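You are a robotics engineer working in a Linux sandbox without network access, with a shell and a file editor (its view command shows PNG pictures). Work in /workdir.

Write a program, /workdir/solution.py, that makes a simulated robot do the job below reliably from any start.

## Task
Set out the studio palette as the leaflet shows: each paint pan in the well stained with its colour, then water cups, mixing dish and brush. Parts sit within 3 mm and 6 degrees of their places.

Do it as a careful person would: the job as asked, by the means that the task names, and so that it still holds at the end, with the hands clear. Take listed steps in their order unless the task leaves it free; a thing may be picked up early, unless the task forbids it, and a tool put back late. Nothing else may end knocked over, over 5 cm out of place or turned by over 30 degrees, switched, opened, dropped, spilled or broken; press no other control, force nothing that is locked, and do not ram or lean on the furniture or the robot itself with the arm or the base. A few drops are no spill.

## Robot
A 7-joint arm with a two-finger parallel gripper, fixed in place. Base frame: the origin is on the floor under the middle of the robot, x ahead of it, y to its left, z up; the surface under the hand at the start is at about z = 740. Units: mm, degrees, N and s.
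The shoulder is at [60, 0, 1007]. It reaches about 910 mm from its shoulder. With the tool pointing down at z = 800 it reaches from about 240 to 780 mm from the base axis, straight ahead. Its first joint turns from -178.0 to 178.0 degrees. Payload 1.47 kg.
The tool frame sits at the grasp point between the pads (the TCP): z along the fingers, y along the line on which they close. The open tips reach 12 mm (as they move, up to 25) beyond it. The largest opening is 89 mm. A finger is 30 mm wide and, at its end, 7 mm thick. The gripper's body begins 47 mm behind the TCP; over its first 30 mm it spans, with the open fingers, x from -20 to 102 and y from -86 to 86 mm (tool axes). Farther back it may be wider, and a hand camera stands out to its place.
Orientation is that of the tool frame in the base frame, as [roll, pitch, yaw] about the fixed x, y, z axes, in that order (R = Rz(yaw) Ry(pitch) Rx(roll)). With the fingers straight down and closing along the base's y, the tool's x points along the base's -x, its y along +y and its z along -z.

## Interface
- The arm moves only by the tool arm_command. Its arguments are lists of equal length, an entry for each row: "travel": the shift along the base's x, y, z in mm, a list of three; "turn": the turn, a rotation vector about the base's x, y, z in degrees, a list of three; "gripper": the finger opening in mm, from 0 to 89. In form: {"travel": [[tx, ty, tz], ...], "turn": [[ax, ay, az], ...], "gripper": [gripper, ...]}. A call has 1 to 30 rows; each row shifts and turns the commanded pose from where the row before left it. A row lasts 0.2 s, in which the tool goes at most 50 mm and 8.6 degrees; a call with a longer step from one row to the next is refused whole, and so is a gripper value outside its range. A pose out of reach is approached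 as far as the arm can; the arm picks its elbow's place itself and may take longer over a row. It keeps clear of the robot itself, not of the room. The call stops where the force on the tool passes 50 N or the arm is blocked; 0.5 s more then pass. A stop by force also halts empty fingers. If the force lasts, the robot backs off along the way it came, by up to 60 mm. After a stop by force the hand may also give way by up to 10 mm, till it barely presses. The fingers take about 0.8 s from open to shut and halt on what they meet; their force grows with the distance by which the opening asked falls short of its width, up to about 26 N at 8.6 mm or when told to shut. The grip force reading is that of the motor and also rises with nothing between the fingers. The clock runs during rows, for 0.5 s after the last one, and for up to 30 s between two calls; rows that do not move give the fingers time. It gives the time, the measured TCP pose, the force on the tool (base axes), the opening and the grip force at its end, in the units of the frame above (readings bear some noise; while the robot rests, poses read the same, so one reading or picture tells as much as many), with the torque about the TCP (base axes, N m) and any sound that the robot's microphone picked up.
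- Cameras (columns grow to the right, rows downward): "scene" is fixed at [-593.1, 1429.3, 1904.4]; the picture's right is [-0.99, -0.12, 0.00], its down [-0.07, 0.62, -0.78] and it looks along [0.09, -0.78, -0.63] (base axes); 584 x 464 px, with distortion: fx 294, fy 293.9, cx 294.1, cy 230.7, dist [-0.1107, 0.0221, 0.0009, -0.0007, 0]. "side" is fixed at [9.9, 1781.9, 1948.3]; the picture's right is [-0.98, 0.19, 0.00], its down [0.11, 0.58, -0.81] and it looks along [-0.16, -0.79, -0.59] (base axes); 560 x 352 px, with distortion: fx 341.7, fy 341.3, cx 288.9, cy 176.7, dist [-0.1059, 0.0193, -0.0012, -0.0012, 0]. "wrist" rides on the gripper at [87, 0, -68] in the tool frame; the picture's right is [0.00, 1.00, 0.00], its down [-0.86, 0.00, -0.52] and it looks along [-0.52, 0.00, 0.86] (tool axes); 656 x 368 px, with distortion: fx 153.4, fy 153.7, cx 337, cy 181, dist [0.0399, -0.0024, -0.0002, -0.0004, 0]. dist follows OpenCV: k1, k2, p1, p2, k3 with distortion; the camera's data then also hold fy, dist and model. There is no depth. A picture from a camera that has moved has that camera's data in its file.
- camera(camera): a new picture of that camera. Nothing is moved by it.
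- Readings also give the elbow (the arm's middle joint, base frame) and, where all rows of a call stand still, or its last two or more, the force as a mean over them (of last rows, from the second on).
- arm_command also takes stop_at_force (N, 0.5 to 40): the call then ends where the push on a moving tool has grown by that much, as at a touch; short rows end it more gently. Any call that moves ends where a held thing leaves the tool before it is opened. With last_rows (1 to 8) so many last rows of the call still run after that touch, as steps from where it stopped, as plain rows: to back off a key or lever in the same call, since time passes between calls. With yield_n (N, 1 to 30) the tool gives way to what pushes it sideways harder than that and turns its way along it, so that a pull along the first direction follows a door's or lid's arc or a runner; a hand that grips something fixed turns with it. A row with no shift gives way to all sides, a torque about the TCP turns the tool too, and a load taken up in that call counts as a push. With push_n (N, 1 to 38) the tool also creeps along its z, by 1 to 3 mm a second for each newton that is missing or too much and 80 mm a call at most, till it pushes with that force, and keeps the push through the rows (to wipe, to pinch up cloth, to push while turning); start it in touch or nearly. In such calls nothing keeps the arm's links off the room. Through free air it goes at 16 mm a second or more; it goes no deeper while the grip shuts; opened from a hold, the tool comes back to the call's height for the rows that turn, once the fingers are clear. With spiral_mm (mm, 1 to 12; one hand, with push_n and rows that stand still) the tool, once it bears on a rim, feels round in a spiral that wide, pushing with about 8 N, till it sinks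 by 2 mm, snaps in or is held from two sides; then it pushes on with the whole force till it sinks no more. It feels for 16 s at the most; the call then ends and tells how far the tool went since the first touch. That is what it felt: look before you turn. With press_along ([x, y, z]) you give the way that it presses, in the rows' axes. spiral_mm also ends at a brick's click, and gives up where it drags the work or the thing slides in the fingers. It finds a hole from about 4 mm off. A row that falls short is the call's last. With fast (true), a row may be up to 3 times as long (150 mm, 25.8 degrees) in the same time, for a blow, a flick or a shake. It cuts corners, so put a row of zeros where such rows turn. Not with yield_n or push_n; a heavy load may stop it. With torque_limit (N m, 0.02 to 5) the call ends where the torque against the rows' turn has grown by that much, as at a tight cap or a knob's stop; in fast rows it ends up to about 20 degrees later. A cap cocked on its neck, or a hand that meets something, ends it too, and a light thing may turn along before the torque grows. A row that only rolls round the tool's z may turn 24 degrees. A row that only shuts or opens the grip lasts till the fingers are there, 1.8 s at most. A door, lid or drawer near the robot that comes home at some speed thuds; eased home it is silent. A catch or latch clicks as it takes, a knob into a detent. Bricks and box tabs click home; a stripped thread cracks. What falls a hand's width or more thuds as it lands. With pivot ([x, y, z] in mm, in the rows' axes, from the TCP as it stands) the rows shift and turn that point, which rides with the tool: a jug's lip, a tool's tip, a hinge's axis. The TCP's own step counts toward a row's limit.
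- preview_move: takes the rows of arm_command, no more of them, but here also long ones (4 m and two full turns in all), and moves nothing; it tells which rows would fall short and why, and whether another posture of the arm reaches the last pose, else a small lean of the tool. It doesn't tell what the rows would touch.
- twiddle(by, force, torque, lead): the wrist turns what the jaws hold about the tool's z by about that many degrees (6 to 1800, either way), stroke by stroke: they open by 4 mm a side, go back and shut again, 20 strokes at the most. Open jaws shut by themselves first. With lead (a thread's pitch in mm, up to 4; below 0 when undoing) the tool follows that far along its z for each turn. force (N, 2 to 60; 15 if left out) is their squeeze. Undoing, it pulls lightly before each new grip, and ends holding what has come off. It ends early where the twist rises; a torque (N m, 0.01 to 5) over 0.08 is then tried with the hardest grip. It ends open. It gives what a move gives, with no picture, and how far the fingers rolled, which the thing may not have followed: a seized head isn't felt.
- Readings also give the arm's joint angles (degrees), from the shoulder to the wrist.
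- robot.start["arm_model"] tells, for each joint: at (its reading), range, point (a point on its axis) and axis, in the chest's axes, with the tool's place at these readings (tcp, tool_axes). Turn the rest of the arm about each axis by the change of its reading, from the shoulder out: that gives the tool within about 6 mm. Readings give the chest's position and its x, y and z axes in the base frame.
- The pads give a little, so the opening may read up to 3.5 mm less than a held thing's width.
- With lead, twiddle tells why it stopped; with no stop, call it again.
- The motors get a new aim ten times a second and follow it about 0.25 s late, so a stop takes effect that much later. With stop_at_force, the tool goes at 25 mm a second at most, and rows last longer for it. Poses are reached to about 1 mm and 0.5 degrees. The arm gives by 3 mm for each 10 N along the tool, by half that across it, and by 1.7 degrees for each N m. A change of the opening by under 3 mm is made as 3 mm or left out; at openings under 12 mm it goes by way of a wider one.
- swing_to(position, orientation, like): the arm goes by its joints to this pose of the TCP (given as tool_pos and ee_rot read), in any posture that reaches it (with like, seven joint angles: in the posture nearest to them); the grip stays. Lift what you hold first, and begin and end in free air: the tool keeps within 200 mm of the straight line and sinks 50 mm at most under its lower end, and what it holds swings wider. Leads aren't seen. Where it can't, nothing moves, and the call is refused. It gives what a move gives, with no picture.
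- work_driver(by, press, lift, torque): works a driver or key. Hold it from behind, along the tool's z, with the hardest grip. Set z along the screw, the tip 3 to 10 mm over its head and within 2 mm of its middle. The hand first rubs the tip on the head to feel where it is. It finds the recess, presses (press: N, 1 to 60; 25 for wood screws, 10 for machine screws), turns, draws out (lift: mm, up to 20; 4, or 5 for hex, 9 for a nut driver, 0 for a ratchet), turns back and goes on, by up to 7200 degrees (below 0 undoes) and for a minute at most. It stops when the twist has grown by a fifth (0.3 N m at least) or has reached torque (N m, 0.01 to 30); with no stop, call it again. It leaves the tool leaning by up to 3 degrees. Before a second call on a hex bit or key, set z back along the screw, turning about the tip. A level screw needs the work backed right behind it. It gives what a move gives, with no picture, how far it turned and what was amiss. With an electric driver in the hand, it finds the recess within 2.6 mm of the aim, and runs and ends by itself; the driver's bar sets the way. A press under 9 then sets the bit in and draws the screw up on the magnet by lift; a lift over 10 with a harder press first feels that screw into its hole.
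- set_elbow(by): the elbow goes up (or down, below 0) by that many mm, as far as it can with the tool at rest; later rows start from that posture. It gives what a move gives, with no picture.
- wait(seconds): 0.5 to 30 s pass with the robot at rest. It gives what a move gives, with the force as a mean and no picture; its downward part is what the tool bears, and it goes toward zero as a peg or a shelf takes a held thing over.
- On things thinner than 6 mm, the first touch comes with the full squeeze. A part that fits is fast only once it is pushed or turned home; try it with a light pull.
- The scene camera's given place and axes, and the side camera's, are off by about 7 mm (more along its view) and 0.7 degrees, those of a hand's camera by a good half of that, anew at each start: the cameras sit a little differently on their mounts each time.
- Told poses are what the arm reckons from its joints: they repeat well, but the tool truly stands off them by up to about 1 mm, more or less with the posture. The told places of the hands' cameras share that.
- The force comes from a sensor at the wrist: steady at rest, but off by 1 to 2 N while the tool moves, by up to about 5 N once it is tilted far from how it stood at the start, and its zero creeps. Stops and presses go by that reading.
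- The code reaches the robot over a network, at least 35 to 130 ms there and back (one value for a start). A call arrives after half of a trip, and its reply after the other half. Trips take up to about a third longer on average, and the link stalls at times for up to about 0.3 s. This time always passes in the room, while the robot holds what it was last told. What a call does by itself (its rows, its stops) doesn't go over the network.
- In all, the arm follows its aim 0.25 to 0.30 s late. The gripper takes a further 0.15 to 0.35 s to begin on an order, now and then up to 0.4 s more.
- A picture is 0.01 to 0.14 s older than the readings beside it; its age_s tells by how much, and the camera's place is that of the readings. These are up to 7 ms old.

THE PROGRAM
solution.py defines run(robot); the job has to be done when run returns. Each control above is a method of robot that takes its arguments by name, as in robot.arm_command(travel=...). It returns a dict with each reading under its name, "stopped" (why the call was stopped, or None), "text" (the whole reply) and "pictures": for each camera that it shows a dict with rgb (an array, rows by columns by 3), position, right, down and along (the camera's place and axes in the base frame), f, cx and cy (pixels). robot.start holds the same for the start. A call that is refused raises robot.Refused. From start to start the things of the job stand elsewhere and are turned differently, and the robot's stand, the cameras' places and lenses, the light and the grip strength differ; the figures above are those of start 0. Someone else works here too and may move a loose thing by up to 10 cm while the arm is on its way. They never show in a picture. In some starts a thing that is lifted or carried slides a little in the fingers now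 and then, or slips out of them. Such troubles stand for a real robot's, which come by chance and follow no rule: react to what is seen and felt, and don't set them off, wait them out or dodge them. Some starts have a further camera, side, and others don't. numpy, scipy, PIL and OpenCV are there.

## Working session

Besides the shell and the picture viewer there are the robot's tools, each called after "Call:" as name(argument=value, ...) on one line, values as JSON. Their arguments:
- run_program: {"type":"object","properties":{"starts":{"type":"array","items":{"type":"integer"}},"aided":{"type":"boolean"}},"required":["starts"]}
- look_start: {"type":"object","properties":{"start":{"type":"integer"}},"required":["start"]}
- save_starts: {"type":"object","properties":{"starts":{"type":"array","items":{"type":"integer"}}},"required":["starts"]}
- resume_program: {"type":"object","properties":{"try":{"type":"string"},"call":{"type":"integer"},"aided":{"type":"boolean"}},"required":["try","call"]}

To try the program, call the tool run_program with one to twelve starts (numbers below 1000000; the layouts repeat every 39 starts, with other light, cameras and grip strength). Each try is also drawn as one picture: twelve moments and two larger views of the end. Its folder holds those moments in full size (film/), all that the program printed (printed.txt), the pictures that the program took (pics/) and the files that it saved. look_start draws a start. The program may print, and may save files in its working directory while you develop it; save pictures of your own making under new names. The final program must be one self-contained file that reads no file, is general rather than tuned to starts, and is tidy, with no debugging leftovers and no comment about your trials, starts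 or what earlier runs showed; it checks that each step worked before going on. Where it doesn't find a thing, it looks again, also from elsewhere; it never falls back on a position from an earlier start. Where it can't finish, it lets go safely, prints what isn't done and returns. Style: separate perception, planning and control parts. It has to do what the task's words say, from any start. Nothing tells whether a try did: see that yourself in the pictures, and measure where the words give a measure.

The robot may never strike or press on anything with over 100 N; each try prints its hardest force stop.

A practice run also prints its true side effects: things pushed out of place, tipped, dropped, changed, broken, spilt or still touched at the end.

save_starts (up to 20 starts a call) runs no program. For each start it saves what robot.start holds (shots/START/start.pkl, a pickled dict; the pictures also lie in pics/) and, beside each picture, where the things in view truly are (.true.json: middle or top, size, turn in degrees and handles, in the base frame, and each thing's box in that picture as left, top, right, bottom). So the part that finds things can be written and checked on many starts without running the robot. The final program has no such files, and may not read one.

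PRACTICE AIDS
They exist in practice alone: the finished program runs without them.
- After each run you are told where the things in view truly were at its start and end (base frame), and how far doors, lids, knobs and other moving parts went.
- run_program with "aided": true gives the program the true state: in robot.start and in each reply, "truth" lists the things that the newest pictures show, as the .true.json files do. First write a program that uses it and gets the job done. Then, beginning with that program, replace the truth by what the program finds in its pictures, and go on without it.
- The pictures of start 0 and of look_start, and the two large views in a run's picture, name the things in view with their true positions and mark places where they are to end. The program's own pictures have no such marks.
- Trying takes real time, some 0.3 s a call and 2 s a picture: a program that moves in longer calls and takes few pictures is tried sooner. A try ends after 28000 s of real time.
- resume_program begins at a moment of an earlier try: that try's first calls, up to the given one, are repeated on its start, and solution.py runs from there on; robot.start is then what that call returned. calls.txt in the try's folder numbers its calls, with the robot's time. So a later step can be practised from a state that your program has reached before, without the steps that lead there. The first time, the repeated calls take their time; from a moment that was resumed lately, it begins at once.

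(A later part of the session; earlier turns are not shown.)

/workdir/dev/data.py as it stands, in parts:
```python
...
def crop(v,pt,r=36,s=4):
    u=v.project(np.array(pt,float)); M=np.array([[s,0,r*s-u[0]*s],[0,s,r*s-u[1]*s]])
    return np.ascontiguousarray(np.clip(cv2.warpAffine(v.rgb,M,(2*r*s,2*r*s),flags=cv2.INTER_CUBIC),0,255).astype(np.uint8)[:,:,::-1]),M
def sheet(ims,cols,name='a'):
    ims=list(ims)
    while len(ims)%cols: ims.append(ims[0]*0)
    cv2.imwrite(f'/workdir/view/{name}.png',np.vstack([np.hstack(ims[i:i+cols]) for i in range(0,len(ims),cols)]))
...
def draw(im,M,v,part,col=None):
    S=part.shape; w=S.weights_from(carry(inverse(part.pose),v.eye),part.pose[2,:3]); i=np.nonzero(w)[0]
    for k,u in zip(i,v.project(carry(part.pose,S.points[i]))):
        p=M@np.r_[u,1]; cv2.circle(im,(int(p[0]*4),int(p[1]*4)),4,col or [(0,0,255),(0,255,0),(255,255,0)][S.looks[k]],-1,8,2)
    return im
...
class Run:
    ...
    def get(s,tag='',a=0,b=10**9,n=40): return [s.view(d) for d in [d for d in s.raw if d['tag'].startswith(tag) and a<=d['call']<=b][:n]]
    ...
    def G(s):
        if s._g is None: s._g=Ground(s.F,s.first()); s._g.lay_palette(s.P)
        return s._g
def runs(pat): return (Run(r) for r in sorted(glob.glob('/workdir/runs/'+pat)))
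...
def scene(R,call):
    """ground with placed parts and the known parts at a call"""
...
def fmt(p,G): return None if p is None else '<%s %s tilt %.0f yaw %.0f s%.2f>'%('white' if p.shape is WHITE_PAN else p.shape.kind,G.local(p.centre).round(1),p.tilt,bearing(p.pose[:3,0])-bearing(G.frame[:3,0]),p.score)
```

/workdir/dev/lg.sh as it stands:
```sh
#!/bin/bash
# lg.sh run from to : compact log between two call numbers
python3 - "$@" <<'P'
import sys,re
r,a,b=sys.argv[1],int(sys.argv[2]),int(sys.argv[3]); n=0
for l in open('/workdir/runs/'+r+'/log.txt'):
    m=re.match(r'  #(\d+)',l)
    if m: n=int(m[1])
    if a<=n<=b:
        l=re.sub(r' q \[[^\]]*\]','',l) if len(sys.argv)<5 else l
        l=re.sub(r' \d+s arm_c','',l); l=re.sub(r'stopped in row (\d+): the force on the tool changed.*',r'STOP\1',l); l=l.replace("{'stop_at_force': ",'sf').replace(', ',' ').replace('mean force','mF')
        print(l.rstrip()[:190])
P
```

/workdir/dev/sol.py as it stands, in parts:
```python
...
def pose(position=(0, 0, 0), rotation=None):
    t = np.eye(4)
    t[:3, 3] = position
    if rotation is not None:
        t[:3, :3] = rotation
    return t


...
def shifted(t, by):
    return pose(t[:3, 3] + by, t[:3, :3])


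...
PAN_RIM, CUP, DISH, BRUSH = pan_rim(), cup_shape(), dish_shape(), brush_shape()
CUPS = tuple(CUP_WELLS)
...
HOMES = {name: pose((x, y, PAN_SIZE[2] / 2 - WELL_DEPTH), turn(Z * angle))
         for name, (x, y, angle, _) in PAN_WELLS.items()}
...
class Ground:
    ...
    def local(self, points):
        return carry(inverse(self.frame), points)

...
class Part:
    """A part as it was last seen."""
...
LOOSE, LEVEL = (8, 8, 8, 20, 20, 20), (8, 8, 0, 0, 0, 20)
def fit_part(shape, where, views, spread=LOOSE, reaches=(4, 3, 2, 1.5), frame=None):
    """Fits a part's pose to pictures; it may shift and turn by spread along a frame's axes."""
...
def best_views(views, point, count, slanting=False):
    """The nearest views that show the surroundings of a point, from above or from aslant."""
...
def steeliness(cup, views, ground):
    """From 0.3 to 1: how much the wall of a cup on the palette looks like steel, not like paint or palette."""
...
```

```bash
cd /workdir && cat src/10_shapes.py; sed -n 1,199p src/15_solids.py
```

```text
# =============================================================================
# The things, as the leaflet shows them
# =============================================================================

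# The palette's frame lies in its top face: x to the right, y toward the back row.
TABLE_GUESS = 740.0
PALETTE_LOW, PALETTE_HIGH = np.array([-153.0, -132.0]), np.array([153.0, 103.0])
MAT_LEVEL, TABLE_LEVEL, WELL_DEPTH = -13.0, -24.0, 7.0
PLAY = 0.7
TALLEST = 300.0
MAT_GREY = 130.0

PAN_SIZE = np.array([26.0, 38.0, 16.0])
CUP_RADIUS, CUP_HEIGHT = 19.0, 34.0
DISH_SIZE = np.array([116.0, 80.0, 30.0])
TAB_SIZE = np.array([7.0, 42.0, 14.0])

# The pan wells in the leaflet's order: x, y, turn and the colour printed for each.
PAN_WELLS = {
    "grey": (92, 72, 0, (125, 130, 145)),
    "black": (46, 72, 0, (45, 45, 48)),
    "blue": (0, 72, 0, (45, 60, 185)),
    "teal": (-46, 72, 0, (45, 160, 165)),
    "green": (-92, 72, 0, (55, 135, 50)),
    "white": (-122, 23, 90, (225, 230, 238)),
    "beige": (-122, -23, 90, (205, 175, 140)),
    "purple": (122, -23, 90, (95, 45, 150)),
    "brown": (122, 23, 90, (92, 62, 46)),
    "yellow": (-92, -72, 0, (210, 200, 33)),
    "gold": (-46, -72, 0, (190, 140, 35)),
    "orange": (0, -72, 0, (218, 116, 33)),
    "red": (46, -72, 0, (200, 35, 40)),
    "pink": (92, -72, 0, (210, 98, 153)),
}
CUP_WELLS = {"first cup": (64.0, 24.0), "second cup": (64.0, -24.0)}
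DISH_WELL = (-30.0, 0.0)
BRUSH_RADIUS, CRADLE_HEIGHT = 5.4, 9.6
FORK_X, FORK_Y, FORK_SADDLE, FORK_TOP = 28.0, -114.7, 5.5, 15.0


def ring(radius, z, count):
    """Points of a level circle and their outward directions."""
    a = np.linspace(0, 2 * np.pi, count, endpoint=False)
    out = np.c_[np.cos(a), np.sin(a), np.zeros(count)]
    return out * radius + Z * z, out


def frame_line(width, length, z, spacing, share=0.8):
    """Points on the sides of a level rectangle and their outward directions."""
    points, out = [], []
    for across, along, half, run in ((X, Y, width / 2, length), (Y, X, length / 2, width)):
        steps = np.linspace(-0.5, 0.5, max(2, round(run * share / spacing) + 1)) * run * share
        for side in (-1, 1):
            points += [across * side * half + along * s + Z * z for s in steps]
            out += [across * side] * len(steps)
    return np.array(points), np.array(out)


def palette_edges():
    """The edges of the palette's top face: points, the way to their bright side and whose well they bound."""
    edges = {}
    for name, (x, y, angle, _) in PAN_WELLS.items():
        width, length = (PAN_SIZE[1::-1] if angle else PAN_SIZE[:2]) + 2 * PLAY
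        points, out = frame_line(width, length, 0, 6, 0.7)
        edges[name] = (points + (x, y, 0), out)
    for name, (x, y) in CUP_WELLS.items():
        points, out = ring(CUP_RADIUS + PLAY, 0, 20)
        edges[name] = (points + (x, y, 0), out)
    points, out = frame_line(*(DISH_SIZE[:2] + 2 * PLAY), 0, 6, 0.9)
    edges["mixing dish"] = (points + (*DISH_WELL, 0), out)
    points, out = frame_line(*(PALETTE_HIGH - PALETTE_LOW), 0, 7, 0.85)
    edges["palette"] = (points + (*(PALETTE_HIGH + PALETTE_LOW) / 2, 0), -out)
    points, bright = (np.vstack(column) for column in zip(*edges.values()))
    return points, bright, np.repeat(list(edges), [len(out) for _, out in edges.values()])


# The hand, in the tool's frame.
CAMERA_PLACE = np.array([87.0, 0.0, -68.0])
CAMERA_AXIS = unit([-0.52, 0.0, 0.86])
OPEN = 89.0


def tip_reach(opening):
    """How far the fingertips stand beyond the TCP; they swing on an arc."""
    return float(np.sqrt(52.0 ** 2 - (opening / 2 - 10.0) ** 2) - 26.6)


RIDGE, STEP, EDGE = range(3)
ANY_WAY = (0.0, 0.0, 0.0, -1.0)


def box_ring(width, length, z):
    return np.array([(x * width / 2, y * length / 2, z)
                     for x, y in ((1, -1), (1, 1), (-1, 1), (-1, -1))])


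def round_rings(profile, count):
    return [ring(radius, z, count)[0] for radius, z in profile]


class Shape:
    """A kind of part: a solid of level rings (top first) and the lines that pictures show of it.

    A line is a bright RIDGE, a STEP toward a paler side, or just an EDGE.  It
    shows when the camera is on the side of both its gates and when the first
    three numbers of "lit", a direction, point upward by more than the fourth.
    The rests are the ways in which the part may lie, each with its period of turn.
    """

    def __init__(self, kind, rings, rests, grain):
        self.kind, self.rests, self.grain = kind, rests, grain
        self.rings = np.array(rings, float)
        self.is_round = self.rings.shape[1] > 4
        self.radius = float(np.linalg.norm(self.rings, axis=2).max())
        self.ahead = np.roll(self.rings, -1, 1)
        walls = unit(np.cross(self.rings[1:] - self.rings[:-1], (self.ahead - self.rings)[:-1]))
        cap = np.broadcast_to(Z, walls[:1].shape)
        self.faces = np.concatenate([cap, walls, -cap])
        self.skin = self._skin()
        self.pieces = [self.skin]
        self.half = np.abs(self.skin).max(0)
        self._lines = []

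    def _skin(self):
        """Points all over the solid's wall."""
        points = []
        for upper, lower in zip(self.rings, self.rings[1:]):
            for share in np.linspace(0, 1, int(abs(upper[0, 2] - lower[0, 2]) / 7) + 2):
                level = upper + (lower - upper) * share
                for a, b in zip(level, np.roll(level, -1, 0)):
                    points += list(np.linspace(a, b, int(np.linalg.norm(b - a) / 7) + 1, endpoint=False))
        return np.unique(np.round(points, 2), axis=0)

    def ring_edges(self, level):
        """The edges of a ring: both ends, the face above and the face below."""
        return zip(self.rings[level], self.ahead[level], self.faces[level], self.faces[level + 1])

    def wall_edges(self, level):
        """The edges that run down from a ring: both ends and both faces."""
        faces = self.faces[level + 1]
        return zip(self.rings[level], self.rings[level + 1], np.roll(faces, 1, 0), faces)

    def line(self, a, b, look, toward, gates, weight, lit=ANY_WAY):
        length = np.linalg.norm(b - a)
        count = max(1, round(length / (4 * self.grain)))
        for share in (np.arange(count) + 0.5) / count:
            self._lines.append((a + (b - a) * share, unit(b - a), toward, gates, look,
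                                weight * length / count, lit))

    def outline(self, edges, look, weight, inward=False, lit=None):
        """Lines where edges bound the part's picture; lit is the least rise of the face seen."""
        for a, b, one, other in edges:
            for seen, unseen in ((one, other), (other, one)):
                self.line(a, b, look, (one + other) * (-1 if inward else 1), (seen, -unseen), weight,
                          ANY_WAY if lit is None else (*seen, lit))

    def creases(self, edges, weight):
        """Lines between two faces in sight, of which the upper one is paler."""
        for a, b, one, other in edges:
            for upper, lower in ((one, other), (other, one)):
                self.line(a, b, STEP, upper - lower, (upper, lower), weight, (*unit(upper - lower), 0.2))

    def rim(self, inward, downward, weight, lit=ANY_WAY):
        """A bright line round the top, which reaches so far onto the top and down the wall."""
        for a, b, _, out in self.ring_edges(0):
            for top, wall in ((1, 1), (1, -1), (-1, 1))[:3 if downward else 2]:
                middle = -(out * inward * (top > 0) + Z * downward * (wall > 0)) / 2
                self.line(a + middle, b + middle, RIDGE, out + Z, (top * Z, wall * out), weight, lit)

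    def band(self, level, z, paler, weight, lit=None):
        """A step round the wall below a ring, paler upward (1) or downward (-1)."""
        upper, lower = self.rings[level], self.rings[level + 1]
        points = upper + (lower - upper) * (z - upper[0, 2]) / (lower[0, 2] - upper[0, 2])
        for a, b, out in zip(points, np.roll(points, -1, 0), self.faces[level + 1]):
            self.line(a, b, STEP, paler * Z, (out, out), weight, ANY_WAY if lit is None else (*out, lit))

    def finished(self):
        (self.points, self.along, self.toward, self.gates, self.looks, self.weights,
         self.lit) = (np.array(column) for column in zip(*self._lines))
        return self

    def weights_from(self, eyes, ups):
        """How much each line counts from eyes, with ups pointing up; both in the shape's frame."""
        shown = ups @ self.lit[:, :3].T > self.lit[:, 3]
        for gate in (self.gates[:, 0], self.gates[:, 1]):
            shown &= eyes @ gate.T > (gate * self.points).sum(1)
        return self.weights * shown * np.sqrt(np.abs(1 - (unit(eyes) @ self.along.T) ** 2))


def pan_solid():
    width, length, height = PAN_SIZE
    rings = [box_ring(width, length, height / 2), box_ring(width, length, 3 - height / 2),
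             box_ring(width - 3.6, length - 3.6, -height / 2)]
    rests = [(np.eye(3), 180), (turn(Y * 90), 360), (turn(Y * 59), 360),
             (turn(X * 90), 360), (turn(Y * 180), 180)]
    return Shape("pan", rings, rests, 1.25)


def pan_shape(paint):
    """Deep paint sets off a pan's white rim; any paint but white shows as a band on its walls."""
    shape = pan_solid()
    upper = [*shape.ring_edges(0), *shape.wall_edges(0)]
    lower = [*shape.wall_edges(1), *shape.ring_edges(1), *shape.ring_edges(2)]
    if paint == "white":
        shape.outline(upper, STEP, 1.0, True, 0.35)
        shape.outline(upper, EDGE, 0.15)
    else:
        shape.band(0, -1.5, -1, 0.8)
        shape.outline(shape.wall_edges(0), EDGE, 0.5)
        for a, b, _, out in shape.ring_edges(0):
            shape.line(a - Z, b - Z, STEP, Z, (out, out), 0.8, (*-Z, 0.7))
    if paint == "deep":
        shape.rim(1.5, 1.2, 1.0, (*Z, -0.7))
    else:
        shape.creases(upper, 1.0)
    if paint == "pale":
        shape.outline(shape.ring_edges(0), EDGE, 1.0)
    shape.outline(lower, STEP, 0.8, True, 0.35)
    shape.creases([*shape.wall_edges(1), *shape.ring_edges(2)], 0.6)
    shape.outline(lower, EDGE, 0.15)
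    return shape.finished()


def pan_rim():
    shape = pan_solid()
    shape.rim(1.5, 1.2, 1.0)
    return shape.finished()


def cup_shape():
    """Polished steel: a standing cup shows only its rim, a lying one its ends and dark mouth."""
    top = CUP_HEIGHT / 2
    rings = round_rings([(CUP_RADIUS, top), (CUP_RADIUS, 3 - top), (CUP_RADIUS - 1.8, -top)], 24)
    shape = Shape("cup", rings, [(np.eye(3), 0), (turn(Y * 90), 360)], 1.25)
    shape.rim(1.2, 0.0, 1.0, (*Z, 0.5))
    for a, b, _, out in shape.ring_edges(0):
        shape.line(a, b, STEP, -Z, (-Z, out), 1.0, (*unit(out - Z * 0.5), 0.5))
        shape.line(a - 1.2 * out, b - 1.2 * out, STEP, out, (Z, Z), 0.8)
    for a, b, bevel, _ in shape.ring_edges(2):
        out = unit(bevel * (1, 1, 0))
        shape.line(a, b, STEP, Z, (bevel, bevel), 1.0, (*unit(out - Z * 0.3), 0.5))
    for a, b, one, other in shape.wall_edges(0):
        for gates in ((one, -other), (-one, other)):
            shape.line(a, b, EDGE, one, gates, 0.25, (*-Z, -0.5))
    return shape.finished()


def dish_shape():
    length, width, height = DISH_SIZE
    rings = [box_ring(length, width, height / 2 - TAB_SIZE[2]), box_ring(length, width, -height / 2)]
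    shape = Shape("dish", rings, [(np.eye(3), 180)], 2.2)
    shape.rim(2.5, 0.0, 1.0)
    tab = box_ring(*TAB_SIZE[:2], height / 2)
    for a, b in zip(tab, np.roll(tab, -1, 0)):
        shape.line(a, b, EDGE, np.cross(b - a, Z), (Z, Z), 0.6)
    shape.pieces.append(np.vstack([tab, tab - Z * TAB_SIZE[2]]))
    return shape.finished()


def brush_shape():
    """The brush lies along its z, the bristles at the lower end."""
    profile = [(2.8, 85), (BRUSH_RADIUS, 35), (BRUSH_RADIUS, -36), (4.8, -61.5), (4.8, -72), (1.0, -85)]
    shape = Shape("brush", round_rings(profile, 12), [(turn(Y * 90), 360)], 1.7)
    shape.outline([*shape.wall_edges(0), *shape.wall_edges(1)], STEP, 1.0)
    shape.outline([*shape.wall_edges(3), *shape.wall_edges(4)], STEP, 1.5)
    shape.outline(shape.ring_edges(0), STEP, 4.0)
    shape.band(1, -36, -1, 4.0, 0.3)
    shape.band(2, -61.5, 1, 4.0, 0.3)
    return shape.finished()


PAINTED_PAN, PALE_PAN, WHITE_PAN = pan_shape("deep"), pan_shape("pale"), pan_shape("white")
PAN_RIM, CUP, DISH, BRUSH = pan_rim(), cup_shape(), dish_shape(), brush_shape()
CUPS = tuple(CUP_WELLS)
SHAPES = {name: {"white": WHITE_PAN, "beige": PALE_PAN}.get(name, PAINTED_PAN) for name in PAN_WELLS}
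SHAPES.update({CUPS[0]: CUP, CUPS[1]: CUP, "mixing dish": DISH, "brush": BRUSH})

# Where each part belongs, in the palette's frame and in the order of the work.
HOMES = {name: pose((x, y, PAN_SIZE[2] / 2 - WELL_DEPTH), turn(Z * angle))
         for name, (x, y, angle, _) in PAN_WELLS.items()}
HOMES.update({name: pose((*well, CUP_HEIGHT / 2 - WELL_DEPTH)) for name, well in CUP_WELLS.items()})
HOMES["mixing dish"] = pose((*DISH_WELL, DISH_SIZE[2] / 2 - WELL_DEPTH))
HOMES["brush"] = pose((0, FORK_Y, FORK_SADDLE + BRUSH_RADIUS), turn(Y * 90))
STAGES = (tuple(PAN_WELLS), CUPS, ("mixing dish",), ("brush",))
```

```bash
cd /workdir/dev && export OMP_NUM_THREADS=1 && cat > t10.py <<'E'
from data import *
R=Run('016_start17'); G,parts,placed=scene(R,598)
vs=R.get('',597,612,6); ims=[]
home=Part(CUP,G.palette@HOMES['first cup']); print(HOMES['first cup'][:3,3], G.local([392,343,774]))
for v in vs[:4]:
    im,M=crop(v,home.centre,40,4); f=fit_part(CUP,home.pose,[v],LEVEL); print(v.call,fmt(f,G))
    ims+=[im.copy(),draw(im.copy(),M,v,home),draw(im.copy(),M,v,f)]
sheet(ims,3)
E
python3 t10.py
```

```text
[64. 24. 10.] [65.50772657 25.69977898  9.82940329]
598 <cup [67.6 23.5 10. ] tilt 0 yaw 0 s0.36>
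601 <cup [67.1 23.3 10. ] tilt 0 yaw 0 s0.37>
604 <cup [64.3 23.  10. ] tilt 0 yaw -0 s0.20>
607 <cup [63.2 22.9 10. ] tilt 0 yaw -0 s0.19>
```

View /workdir/view/a.png

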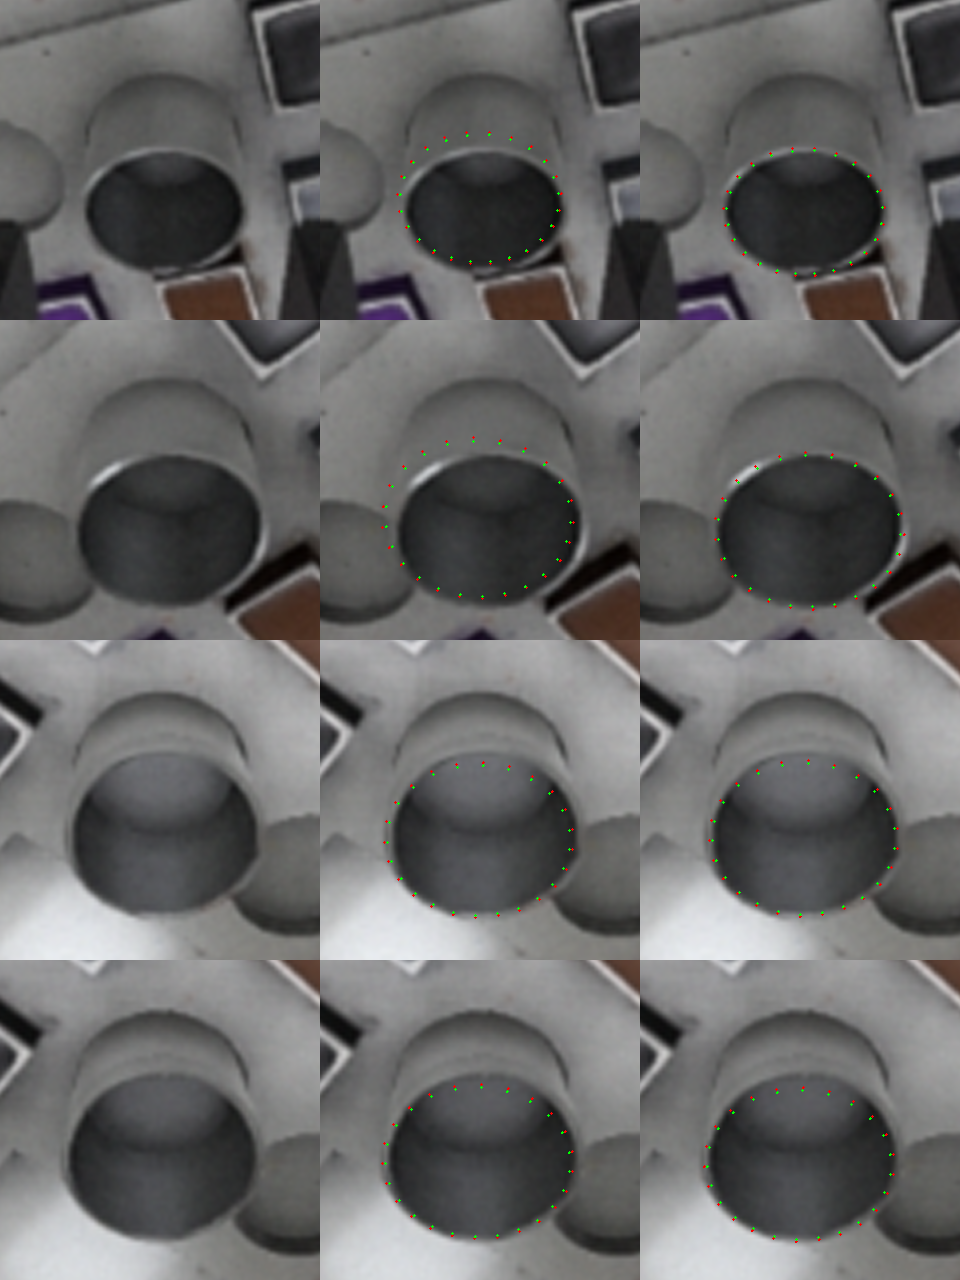

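```bash
cd /workdir/dev && export OMP_NUM_THREADS=1 && ./lg.sh 016_start17 586 599 | grep -v "off "; cat > t10.py <<'E'
from data import *
R=Run('016_start17'); G,parts,placed=scene(R,598)
vs=R.get('',597,650,12); ims=[]
home=Part(CUP,G.palette@HOMES['first cup'])
print([ (v.call,G.local(v.eye).round()) for v in vs])
for g in (vs[:2],vs[1:3],vs[1:5],vs[:5]):
  for dz in (0,3,6):
    f=fit_part(CUP,shifted(home.pose,Z*dz),g); print(dz,fmt(f,G),end=' ')
  print()
print(R.mount.error)
E
python3 t10.py
```

```text
  #586 1  [681.0 223.6 821.9] [179.8 -0.2 15.1] F [0.4 -0.5 0.2] w 46.8 0.1
  #587 8 sf4} [681.5 224.2 795.0] [179.8 -0.2 15.6] F [0.6 -0.4 0.5] w 46.8 0.0
  #588 1  [681.5 224.0 794.8] [179.8 -0.2 15.6] F [0.3 -0.1 0.8] w 38.0 27.8 mF: [0.31 -0.27 0.51]
  #589 3  [681.5 223.7 814.8] [179.8 -0.2 15.6] F [0.3 -0.5 -0.4] w 38.0 27.8
<<<< take None [-0.1 0.0 26.8]
<<< pick <plan 0.5 w38+9 tz[0.0 0.0 -1.0] home>
>>> put_home [first cup <plan 0.5 w38+9 tz[0.0 0.0 -1.0] home>] #589 1115s
  #591 16  [390.1 343.2 816.4] [180.0 -0.1 120.1] F [0.0 -0.2 -0.2] w 38.0 28.0
  #592 shot 142 put_home:first cup
<<<< look V held [-0.3  0.  -0.1] p-0.0 | firm 0.46 slid 0.48 [-0.1 -0.1 -0.8] p-0.9
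<<<< palette_nearby [[327.7 370.6 764.2] 0.86] [ 0.33  0.12  0.    0.    0.   -0.08]
  #593 1  [390.2 342.7 816.2] [-179.9 -0.1 120.0] F [0.3 -0.3 -0.1] w 38.0 27.9
  #594 11 sf4} [390.2 342.6 802.9] [-179.9 -0.2 120.0] F [0.2 0.1 0.5] w 38.0 27.5 STOP11
<<<< lower 2.00
  #595 1  [390.1 342.6 802.9] [-179.9 -0.2 120.0] F [0.2 -0.2 0.5] w 46.8 0.2 mF: [0.27 -0.13 0.35]
  #596 3  [389.9 342.5 815.1] [-179.9 -0.2 120.0] F [0.3 -0.2 0.1] w 46.8 0.2
  #597 1  [389.4 342.8 836.6] [-179.9 -0.2 120.0] F [0.3 -0.5 -0.1] w 46.8 0.0
<<< put_home None
  #598 shot 143 bring_home:first cup
<<<< palette_nearby [[327.6 370.4 764.2] 0.84] [ 0.46 -0.13  0.    0.    0.   -0.04]
<<<< sits_right False first cup [<cup [66.6 23.2 10.0] tilt 0 yaw 0 s0.36>] [3.2 0.  0. ]
<<< is_home False
<< bring_home False
>> bring_home [first cup] #598 1138s
<<< clear_the_way False
>>> seek [first cup <cup [64.2 23.5 12.0] tilt 0 yaw 150 s0.00>] #598 1138s
>>>> look_closely [first cup <cup [64.2 23.5 12.0] tilt 0 yaw 150 s0.00>] #598 1138s
[(598, array([-16.,  48., 137.])), (601, array([ 16.,  68., 125.])), (604, array([118.,  66., 124.])), (607, array([120.,  66., 122.])), (610, array([ 17.,  68., 123.])), (613, array([-34.,  33., 180.])), (616, array([ 68.,  78., 200.])), (619, array([165.,  31., 179.])), (622, array([135.,  30., 128.])), (625, array([ 71.,  61., 141.])), (628, array([  2.,  33., 127.])), (631, array([ 17.,  68., 122.]))]
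0 <cup [66.  23.  10.3] tilt 4 yaw -0 s0.44> 3 <cup [66.  23.  10.3] tilt 4 yaw -0 s0.43> 6 <cup [65.9 23.  10.4] tilt 4 yaw -0 s0.43> 
0 <cup [64.6 23.8 11.9] tilt 6 yaw -0 s0.38> 3 <cup [64.6 23.8 11.9] tilt 6 yaw -0 s0.37> 6 <cup [64.6 23.8 12. ] tilt 6 yaw -0 s0.37> 
0 <cup [64.5 24.  12.2] tilt 6 yaw -0 s0.40> 3 <cup [64.5 24.  12.2] tilt 6 yaw -0 s0.39> 6 <cup [64.5 24.  12.2] tilt 6 yaw -0 s0.39> 
0 <cup [64.4 23.9 11.9] tilt 6 yaw -0 s0.40> 3 <cup [64.4 23.9 11.9] tilt 6 yaw -0 s0.40> 6 <cup [64.4 23.9 12. ] tilt 6 yaw -0 s0.39> 
[ 1.440802    2.05804124  6.00346118 -0.13611981  0.21309626 -0.01281897]
```

```bash
cd /workdir && grep -h -B12 "^<<<< lower" runs/01[3-6]*/log.txt | awk '/put_home \[/{n=$3} /^<<<< lower/{k=(n~/first|second/)?"cup":(n~/mixing/)?"dish":(n~/brush/)?"brush":"pan"; print k,$3}' | python3 -c "
import sys,collections,numpy as np
d=collections.defaultdict(list)
for l in sys.stdin: k,v=l.split(); d[k].append(float(v))
for k,v in d.items(): print(k,len(v),np.percentile(v,[0,5,25,50,75,90]).round(1),np.sort(v)[-12:])
"; grep -h "sits_right.* cup \[" runs/01[4-6]*/log.txt | sed 's/.*sits_right //' | awk '{print $1, $0}' | grep -o "^[A-Za-z]*\|s0\.[0-9]*\|\] \[[^]]*\]$" | tr '\n' ' ' | sed 's/ \(True\|False\)/\n\1/g' | awk '{print $1,$2}' | sort | uniq -c | tr '\n' ';'
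```

```text
pan 242 [-0.7 -0.2  0.1  0.3  0.7 12.2] [12.64 12.71 12.72 12.74 12.76 12.76 12.86 12.86 13.05 14.63 14.64 14.65]
cup 24 [-0.1 -0.1  0.   0.3  0.6  1.7] [0.36 0.36 0.37 0.38 0.54 0.59 0.63 0.73 0.87 2.   2.13 2.82]
brush 9 [0.2 0.6 1.2 1.3 1.8 2. ] [0.24 1.02 1.15 1.19 1.27 1.33 1.81 1.99 2.22]
dish 18 [-0.1  0.   0.1 10.  16.  16.4] [ 0.3   0.55  4.26 15.84 15.86 15.87 15.99 16.01 16.04 16.4  16.56 16.77]
      1 False s0.21;      1 False s0.29;      1 False s0.36;      1 True s0.24;      2 True s0.25;      5 True s0.26;      4 True s0.27;      2 True s0.28;      7 True s0.29;     11 True s0.30;      2 True s0.31;     10 True s0.32;      7 True s0.33;      3 True s0.34;      8 True s0.35;      8 True s0.36;     11 True s0.37;      7 True s0.38;      8 True s0.39;      4 True s0.40;     10 True s0.41;      3 True s0.42;      9 True s0.43;      7 True s0.44;      1 True s0.45;      2 True s0.46;      2 True s0.47;      1 True s0.48;      2 True s0.49;      1 True s0.53;
```

```bash
cd /workdir/dev && export OMP_NUM_THREADS=1 && cat > t11.py <<'E'
from data import *
# scores of true and false standing cups on the palette, from the check pictures
T=[];F=[]
for R in runs('01[46]*'):
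    calls=[int(m) for m in re.findall(r'> doubtful \[\] #(\d+)',open(R.dir+'/log.txt').read())]
    for k,c in enumerate(calls[:2]):
        G,parts,placed=scene(R,c); vs=R.get('doubtful',c,c+25,4)
        if len(vs)<3: continue
        spots=[HOMES[n][:3,3] for n in CUPS]
        if k==0: spots+= [np.array([x,y,17.]) for x,y in ((64,24),(64,-24),(64,0),(-30,0),(92,72),(122,23),(46,72))]
        for s in spots:
            g=Part(CUP,G.palette@pose(s)); near=best_views(vs,g.centre,2,True)
            f=fit_part(CUP,g.pose,near); (T if k else F).append((round(f.score,2),round(steeliness(f,near,G),1),round(f.tilt)))
T.sort();F.sort(); print(len(T),T[:12],T[len(T)//2]); print(len(F),F[-10:])
E
python3 t11.py
```

```text
28 [(0.27, 1.0, 1), (0.27, 1.0, 2), (0.29, 1.0, 2), (0.3, 1.0, 4), (0.31, 1.0, 4), (0.36, 1.0, 3), (0.37, 1.0, 3), (0.37, 1.0, 3), (0.37, 1.0, 3), (0.38, 0.8, 1), (0.38, 0.9, 1), (0.39, 0.7, 2)] (0.4, 0.8, 2)
144 [(0.14, 1.0, 11), (0.15, 0.3, 3), (0.15, 0.3, 4), (0.15, 0.3, 7), (0.15, 0.3, 7), (0.15, 0.8, 5), (0.15, 0.8, 8), (0.15, 1.0, 11), (0.16, 1.0, 21), (0.18, 1.0, 6)]
```

```bash
cd /workdir && for d in runs/01[3-6]*; do echo -n "$(basename $d):$(grep -c '^<<<< lower 1[0-9]' $d/log.txt) "; done; echo; grep -h "^<<<< lower" runs/01[4-6]*/log.txt | awk '{print $3}' | sort -g | tail -30 | tr '\n' ' '; echo; for r in 016_start18:535:552 016_start23:318:345 016_start24:548:562 016_start26:240:262 016_start20:474:492; do IFS=: read a b c <<<$r; echo == $a; dev/lg.sh $a $b $c | grep -v "off \|palette_nearby\|lay_palette" | cut -c1-150; done
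```

```text
013_start0:0 013_start1:0 013_start15:0 013_start4:0 014_start16:0 014_start2:0 014_start22:0 014_start3:0 014_start37:0 014_start6:0 014_start8:0 014_start9:0 015_start10:0 015_start11:9 015_start12:0 015_start13:0 015_start14:0 015_start16:26 015_start5:0 015_start7:0 016_start17:0 016_start18:0 016_start20:0 016_start21:0 016_start23:0 016_start24:0 016_start25:0 016_start26:0 
12.49 12.50 12.53 12.55 12.56 12.59 12.60 12.61 12.62 12.64 12.71 12.72 12.74 12.76 12.76 12.86 12.86 13.05 14.63 14.64 14.65 15.84 15.86 15.87 15.99 16.01 16.04 16.40 16.56 16.77 
== 016_start18
  #535 8 sf4} [486.3 -69.9 788.4] [180.0 -10.2 43.7] F [-0.3 -0.6 0.6] w 47.3 0.0
  #536 1  [486.3 -69.9 788.5] [180.0 -10.2 43.7] F [-0.4 -0.4 0.8] w 37.1 28.2 mF: [-0.33 -0.52 0.72]
  #537 3  [485.6 -69.7 808.8] [180.0 -10.2 43.7] F [-0.4 -0.4 0.4] w 37.1 27.4
<<<< take None [-0.1 -0.0 26.0]
<<< pick <plan 1.6 w38+9 tz[0.26 -0.0 -0.97] home>
>>> put_home [first cup <plan 1.6 w38+9 tz[0.26 -0.0 -0.97] home>] #537 1080s
  #539 10  [466.8 276.4 813.6] [-180.0 14.8 45.1] F [-0.2 0.4 0.1] w 37.1 28.1
  #540 shot 126 put_home:first cup
<<<< look V held [0.2 0.  0. ] p-0.1 | firm 0.28 slid 0.30 [0.1 0.  0.1] p-0.8
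  #541 1  [466.8 276.4 813.6] [-180.0 14.8 45.1] F [-0.1 0.5 0.0] w 37.1 28.0
  #542 11 sf4} [467.4 276.5 802.1] [-180.0 14.8 45.1] F [0.3 0.9 0.7] w 37.1 27.7 STOP11
  #543 5 sf9} [467.6 276.7 801.9] [-180.0 14.8 45.1] F [-0.4 0.8 7.0] w 37.1 27.8
<<<< lower 2.82
  #544 1  [466.5 277.1 801.6] [-180.0 14.8 45.1] F [0.2 0.5 0.4] w 47.3 0.0 mF: [0.13 0.53 0.43]
  #545 3  [466.7 277.3 810.4] [-180.0 14.7 45.1] F [-0.1 0.4 0.4] w 47.3 0.1
  #546 1  [466.2 276.7 831.6] [-180.0 14.8 45.1] F [0.2 0.3 0.1] w 47.3 0.2
<<< put_home None
  #547 shot 127 bring_home:first cup
<<<< sits_right True first cup [<cup [64.5 25.3 10.0] tilt 0 yaw -0 s0.26>] [1.4 0.  0. ]
<<< is_home True
<< bring_home True
< set_out None
> set_out [second cup] #547 1111s
>> bring_home [second cup] #547 1111s
<<< clear_the_way False
>>> seek [second cup <cup [210.6 157.4 4.0] tilt 0 yaw 45 s0.55>] #547 1111s
>>>> look_closely [second cup <cup [210.6 157.4 4.0] tilt 0 yaw 45 s0.55>] #547 1111s
  #549 5  [655.6 245.5 815.5] [-180.0 0.0 73.6] F [-0.4 -0.2 0.6] w 88.4 0.1
  #550 shot 128 seek:second cup
  #552 14  [643.5 270.0 815.5] [-180.0 0.1 -26.5] F [0.0 -0.1 0.6] w 88.4 0.0
== 016_start23
  #318 8 sf4} [603.5 394.9 784.0] [179.8 -0.2 -51.2] F [-0.5 -0.5 0.3] w 47.2 0.0
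  #319 1  [603.5 395.0 784.3] [179.8 -0.2 -51.2] F [-0.6 -0.5 0.4] w 38.2 27.8 mF: [-0.57 -0.41 0.26]
  #320 3  [602.9 394.6 804.2] [179.8 -0.2 -51.2] F [-0.6 -0.4 0.2] w 38.2 28.2
<<<< take None [0.1 0.0 25.1]
<<< pick <plan 1.1 w38+9 tz[0.0 0.0 -1.0] home>
>>> put_home [white <plan 1.1 w38+9 tz[0.0 0.0 -1.0] home>] #320 723s
  #322 15  [293.8 509.6 805.5] [179.9 -0.3 44.7] F [-0.3 -0.8 0.2] w 38.2 27.9
  #323 shot 87 put_home:white
<<<< look V held [0. 0. 0.] p0.0 | firm 0.01 slid 0.07 [ 0.5 -0.   2.8] p0.0
  #324 1  [293.8 509.2 805.2] [179.9 -0.3 45.1] F [-0.3 -0.7 0.4] w 38.2 28.4
  #325 11 sf4} [294.1 509.1 793.1] [179.9 -0.3 45.1] F [-0.6 -0.6 1.0] w 38.2 28.1 STOP11
  #326 5 sf9} [294.1 509.1 793.1] [179.9 -0.3 45.1] F [-0.8 -1.0 1.4] w 38.2 28.2 STOP5
<<<< lower 3.10
  #327 1  [294.1 509.1 793.1] [179.9 -0.2 45.1] F [-0.6 -0.7 0.6] w 46.8 0.1 mF: [-0.6 -0.76 0.78]
  #328 3  [294.4 508.9 804.5] [179.9 -0.2 45.1] F [-0.5 -0.6 0.1] w 46.8 0.0
  #329 1  [294.0 508.0 826.2] [179.9 -0.2 45.2] F [-0.3 -0.6 0.3] w 46.8 0.1
<<< put_home None
  #330 shot 88 bring_home:white
<<<< sits_right False white [<pan [-120.8 22.7 1.0] tilt 0 yaw 91 s0.18>] [1.3 0.  1.4]
<<< is_home False
<< bring_home False
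>> bring_home [white] #330 748s
<<< clear_the_way False
>>> seek [white <pan [-121.7 22.9 4.1] tilt 0 yaw -90 s0.00>] #330 748s
>>>> look_closely [white <pan [-121.7 22.9 4.1] tilt 0 yaw -90 s0.00>] #330 748s
  #332 4  [278.6 504.4 815.0] [-180.0 -0.2 15.3] F [-0.5 -0.3 0.6] w 88.6 0.0
  #333 shot 89 seek:white
  #335 14  [301.4 493.0 814.8] [179.6 -0.1 115.2] F [-0.8 -0.6 0.5] w 88.6 0.0
  #336 shot 90 seek:white
<<<<< confirmed <pan [-121.5 23.1 1.0] tilt 0 yaw -90 s0.39> best <pan [-121.5 23.1 1.0] tilt 0 yaw -90 s0.39>
<<<< look_closely [<pan [-121.5 23.1 1.0] tilt 0 yaw -90 s0.39> [V V]]
<<< seek [<pan [-121.5 23.1 1.0] tilt 0 yaw -90 s0.39> [V V]]
<<<< sits_right True white [<pan [-122.0 23.3 1.0] tilt 0 yaw 90 s0.40> <pan [-122.1 22.8 0.5] tilt 2 yaw 90 s0.41>] [0.3 0.5 2.4]
<<< is_home True
<< bring_home True
< set_out None
> set_out [beige] #336 756s
>> bring_home [beige] #336 756s
<<< clear_the_way False
>>> seek [beige <pan [-313.9 -27.8 -5.0] tilt 0 yaw 157 s0.35>] #336 756s
>>>> look_closely [beige <pan [-313.9 -27.8 -5.0] tilt 0 yaw 157 s0.35>] #336 756s
  #338 5  [131.0 600.6 813.9] [179.9 0.0 134.1] F [-0.4 -0.5 0.2] w 88.6 0.1
  #339 shot 91 seek:beige
  #341 14  [111.0 602.0 814.5] [-179.9 -0.2 34.1] F [-0.1 -0.2 0.4] w 88.6 0.0
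  #342 shot 92 seek:beige
<<<<< confirmed <pan [-313.0 -27.0 -5.0] tilt 0 yaw 157 s0.42> best <pan [-313.0 -27.0 -5.0] tilt 0 yaw 157 s0.42>
<<<< look_closely [<pan [-313.0 -27.0 -5.0] tilt 0 yaw 157 s0.42> [V V]]
<<< seek [<pan [-313.0 -27.0 -5.0] tilt 0 yaw 157 s0.42> [V V]]
<<< is_home False
>>> pick [beige <pan [-313.0 -27.0 -5.0] tilt 0 yaw 157 s0.42> [V V]] #342 765s
  #344 4  [123.7 609.4 819.2] [179.9 -0.2 21.8] F [-0.4 -0.6 0.3] w 34.9 0.1
  #345 shot 93 pick:beige
>>>> take [<pan [-313.1 -27.0 -5.0] tilt 0 yaw 157 s0.47> [0.0 0.0 26.3] 26.00] #345 768s
== 016_start24
  #548 1  [181.2 726.5 797.7] [179.9 -14.9 52.3] F [-0.8 -0.5 0.1] w 8.1 23.5 mF: [-1.05 -0.37 -0.16]
  #549 3  [180.7 726.5 817.3] [179.9 -14.8 52.3] F [-0.9 -0.2 -1.2] w 8.1 23.7
<<<< take None [-2.7 0.0 31.9]
<<< pick <plan 1.4 w7+9 tz[0.0 -0.26 -0.97] home>
>>> put_home [mixing dish <plan 1.4 w7+9 tz[0.0 -0.26 -0.97] home>] #549 1155s
  #551 9  [340.4 494.0 819.2] [-179.8 -14.9 44.4] F [-1.1 -0.2 -1.2] w 8.1 24.0
  #552 shot 132 put_home:mixing dish
<<<< look V held [-0.1  0.   0. ] p-0.0 | firm 0.64 slid 0.64 [-0.2  0.   0. ] p-0.2
  #553 1  [341.3 494.2 819.0] [-179.8 -14.8 44.4] F [-0.8 -0.4 -1.2] w 8.1 23.6
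  #554 11 sf4} [340.8 494.2 809.0] [-179.9 -15.2 44.5] F [-1.6 -0.8 -0.8] w 8.1 24.5 STOP9
  #555 8 sf9} [340.6 493.7 807.9] [-179.9 -15.1 44.5] F [-1.4 -1.1 -1.0] w 8.1 23.9 STOP7
<<<< lower 4.26
  #556 1  [340.4 494.2 819.1] [-179.9 -15.3 44.5] F [-1.0 -0.2 -0.8] w 8.1 23.8
  #557 shot 133 put_home:mixing dish
<<<< look V held [-0.1 -0.   0. ] p-0.0 | firm 0.65 slid 0.65 [-0.1 -0.   0.1] p-0.2
  #558 1  [340.3 494.8 818.6] [-179.9 -15.2 44.5] F [-0.8 -0.2 -0.8] w 8.1 24.0
  #559 11 sf4} [340.4 493.8 807.9] [180.0 -15.1 44.6] F [-1.3 -1.2 -1.2] w 8.1 23.9 STOP11
  #560 7 sf9} [340.2 494.2 804.2] [180.0 -15.1 44.6] F [0.0 -2.8 -0.1] w 8.1 23.9
<<<< lower 0.55
  #561 1  [339.8 494.8 804.1] [180.0 -15.1 44.6] F [-1.0 -0.6 -0.4] w 16.3 0.1 mF: [-0.58 -1.35 -0.48]
  #562 3  [339.8 494.6 816.2] [180.0 -15.2 44.6] F [-1.0 -0.1 -0.8] w 16.3 0.0
== 016_start26
  #240 shot 60 seek:beige
  #242 14  [387.2 296.7 814.6] [-179.9 -0.1 93.6] F [0.1 -0.3 0.4] w 88.8 0.1
  #243 shot 61 seek:beige
<<<<< confirmed <pan [-329.3 -58.8 -5.0] tilt 0 yaw 246 s0.41> best <pan [-329.3 -58.8 -5.0] tilt 0 yaw 246 s0.41>
<<<< look_closely [<pan [-329.3 -58.8 -5.0] tilt 0 yaw 246 s0.41> [V V]]
<<< seek [<pan [-329.3 -58.8 -5.0] tilt 0 yaw 246 s0.41> [V V]]
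<<< is_home False
>>> pick [beige <pan [-329.3 -58.8 -5.0] tilt 0 yaw 246 s0.41> [V V]] #243 520s
  #245 18  [386.3 309.7 818.2] [179.9 0.2 -23.8] F [0.1 -0.3 0.3] w 46.7 0.0
  #246 shot 62 pick:beige
>>>> take [<pan [-329.4 -59.0 -5.0] tilt 0 yaw 246 s0.47> [0.0 0.0 25.6] 38.00] #246 526s
  #247 1  [386.7 309.6 812.7] [-180.0 0.2 -23.7] F [-0.1 -0.5 0.1] w 46.7 0.1
  #248 8 sf4} [386.6 309.7 784.5] [179.9 0.2 -23.7] F [0.1 -0.4 0.3] w 46.7 0.1
  #249 1  [386.7 309.7 784.5] [179.9 0.2 -23.7] F [0.0 -0.3 0.3] w 25.9 0.0 mF: [0.01 -0.33 0.3]
!!!! take TROUBLE the part is not in the fingers
!!! pick TROUBLE the part is not in the fingers
!! bring_home TROUBLE the part is not in the fingers
>> free_the_hand [beige] #249 531s
  #250 1  [386.7 309.7 784.5] [179.9 0.1 -23.7] F [-0.1 -0.4 0.3] w 46.7 0.3 mF: [0.02 -0.32 0.3]
  #251 3  [386.6 309.4 797.1] [-180.0 0.1 -23.7] F [-0.2 -0.3 0.0] w 46.7 0.0
  #252 1  [386.4 309.7 818.9] [-180.0 0.1 -23.7] F [-0.1 -0.3 0.0] w 46.7 0.0
<< free_the_hand None
>> bring_home [beige] #252 534s
<<< clear_the_way False
>>> seek [beige <pan [-329.9 -58.7 -5.0] tilt 0 yaw 246 s0.00>] #252 534s
>>>> look_closely [beige <pan [-329.9 -58.7 -5.0] tilt 0 yaw 246 s0.00>] #252 534s
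  #254 4  [382.7 309.9 828.5] [180.0 0.0 -6.6] F [-0.2 -0.3 -0.1] w 88.3 0.0
  #255 shot 63 seek:beige
  #257 14  [387.5 306.2 828.8] [179.8 0.1 93.3] F [0.0 -0.4 0.1] w 88.3 0.1
  #258 shot 64 seek:beige
<<<<< confirmed None best <pan [-330.8 -60.7 -5.0] tilt 0 yaw 247 s0.00>
<<<<< candidates []
<<<< look_closely [None [V V]]
  #260 5  [376.7 322.5 861.8] [179.9 0.0 128.3] F [0.2 -0.2 0.0] w 88.3 0.1
  #261 shot 65 seek:beige
== 016_start20
  #474 shot 117 seek:second cup
  #476 12  [708.1 172.3 816.5] [-179.8 8.0 -37.4] F [0.2 0.3 -0.4] w 88.9 0.1
  #477 shot 118 seek:second cup
<<<<< confirmed <cup [412.5 128.1 -5.0] tilt 90 yaw 83 s0.35> best <cup [412.5 128.1 -5.0] tilt 90 yaw 83 s0.35>
<<<< look_closely [<cup [412.5 128.1 -5.0] tilt 90 yaw 83 s0.35> [V V V]]
<<< seek [<cup [412.5 128.1 -5.0] tilt 90 yaw 83 s0.35> [V V V]]
<<< is_home False
>>> pick [second cup <cup [412.5 128.1 -5.0] tilt 90 yaw -35 s0.35> [V V V]] #477 928s
  #479 5  [719.3 158.2 809.8] [-180.0 15.0 -52.2] F [0.2 -0.1 -0.4] w 46.7 0.1
  #480 shot 119 pick:second cup
>>>> take [<cup [412.4 127.8 -5.0] tilt 90 yaw -7 s0.37> [-18.0 0.0 4.8] 38.00] #480 935s
  #481 1  [718.2 159.4 803.8] [-180.0 15.0 -52.2] F [0.2 0.3 -0.1] w 46.7 0.1
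  #482 8 sf4} [716.1 163.5 787.7] [-179.7 14.8 -52.1] F [0.1 0.2 -0.2] w 46.7 0.0 STOP7
  #483 1  [718.6 158.6 809.2] [-180.0 15.3 -52.2] F [0.1 0.4 -0.2] w 46.7 0.2
!!!! take TROUBLE the fingers met something
!!! pick TROUBLE the fingers met something
!! bring_home TROUBLE the fingers met something
>> free_the_hand [second cup] #483 943s
<< free_the_hand None
>> bring_home [second cup] #483 943s
<<< clear_the_way False
>>> seek [second cup <cup [412.5 128.1 -5.0] tilt 90 yaw -35 s0.35>] #483 943s
>>>> look_closely [second cup <cup [412.5 128.1 -5.0] tilt 90 yaw -35 s0.35>] #483 943s
  #485 4  [707.8 171.1 816.5] [179.8 8.1 -37.5] F [0.3 0.2 -0.2] w 88.5 0.1
  #486 shot 120 seek:second cup
  #488 11  [689.0 152.2 818.9] [179.8 -19.7 38.0] F [0.1 0.2 -0.6] w 88.5 0.1
  #489 shot 121 seek:second cup
  #491 11  [713.6 163.8 816.6] [-179.9 8.1 112.4] F [0.1 0.3 0.3] w 88.5 0.1
  #492 shot 122 seek:second cup
<<<<< confirmed <cup [412.8 128.5 -5.0] tilt 90 yaw 82 s0.35> best <cup [412.8 128.5 -5.0] tilt 90 yaw 82 s0.35>
<<<< look_closely [<cup [412.8 128.5 -5.0] tilt 90 yaw 82 s0.35> [V V V]]
<<< seek [<cup [412.8 128.5 -5.0] tilt 90 yaw 82 s0.35> [V V V]]
<<< is_home False
>>> pick [second cup <cup [412.8 128.5 -5.0] tilt 90 yaw -35 s0.35> [V V V]] #492 959s
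```

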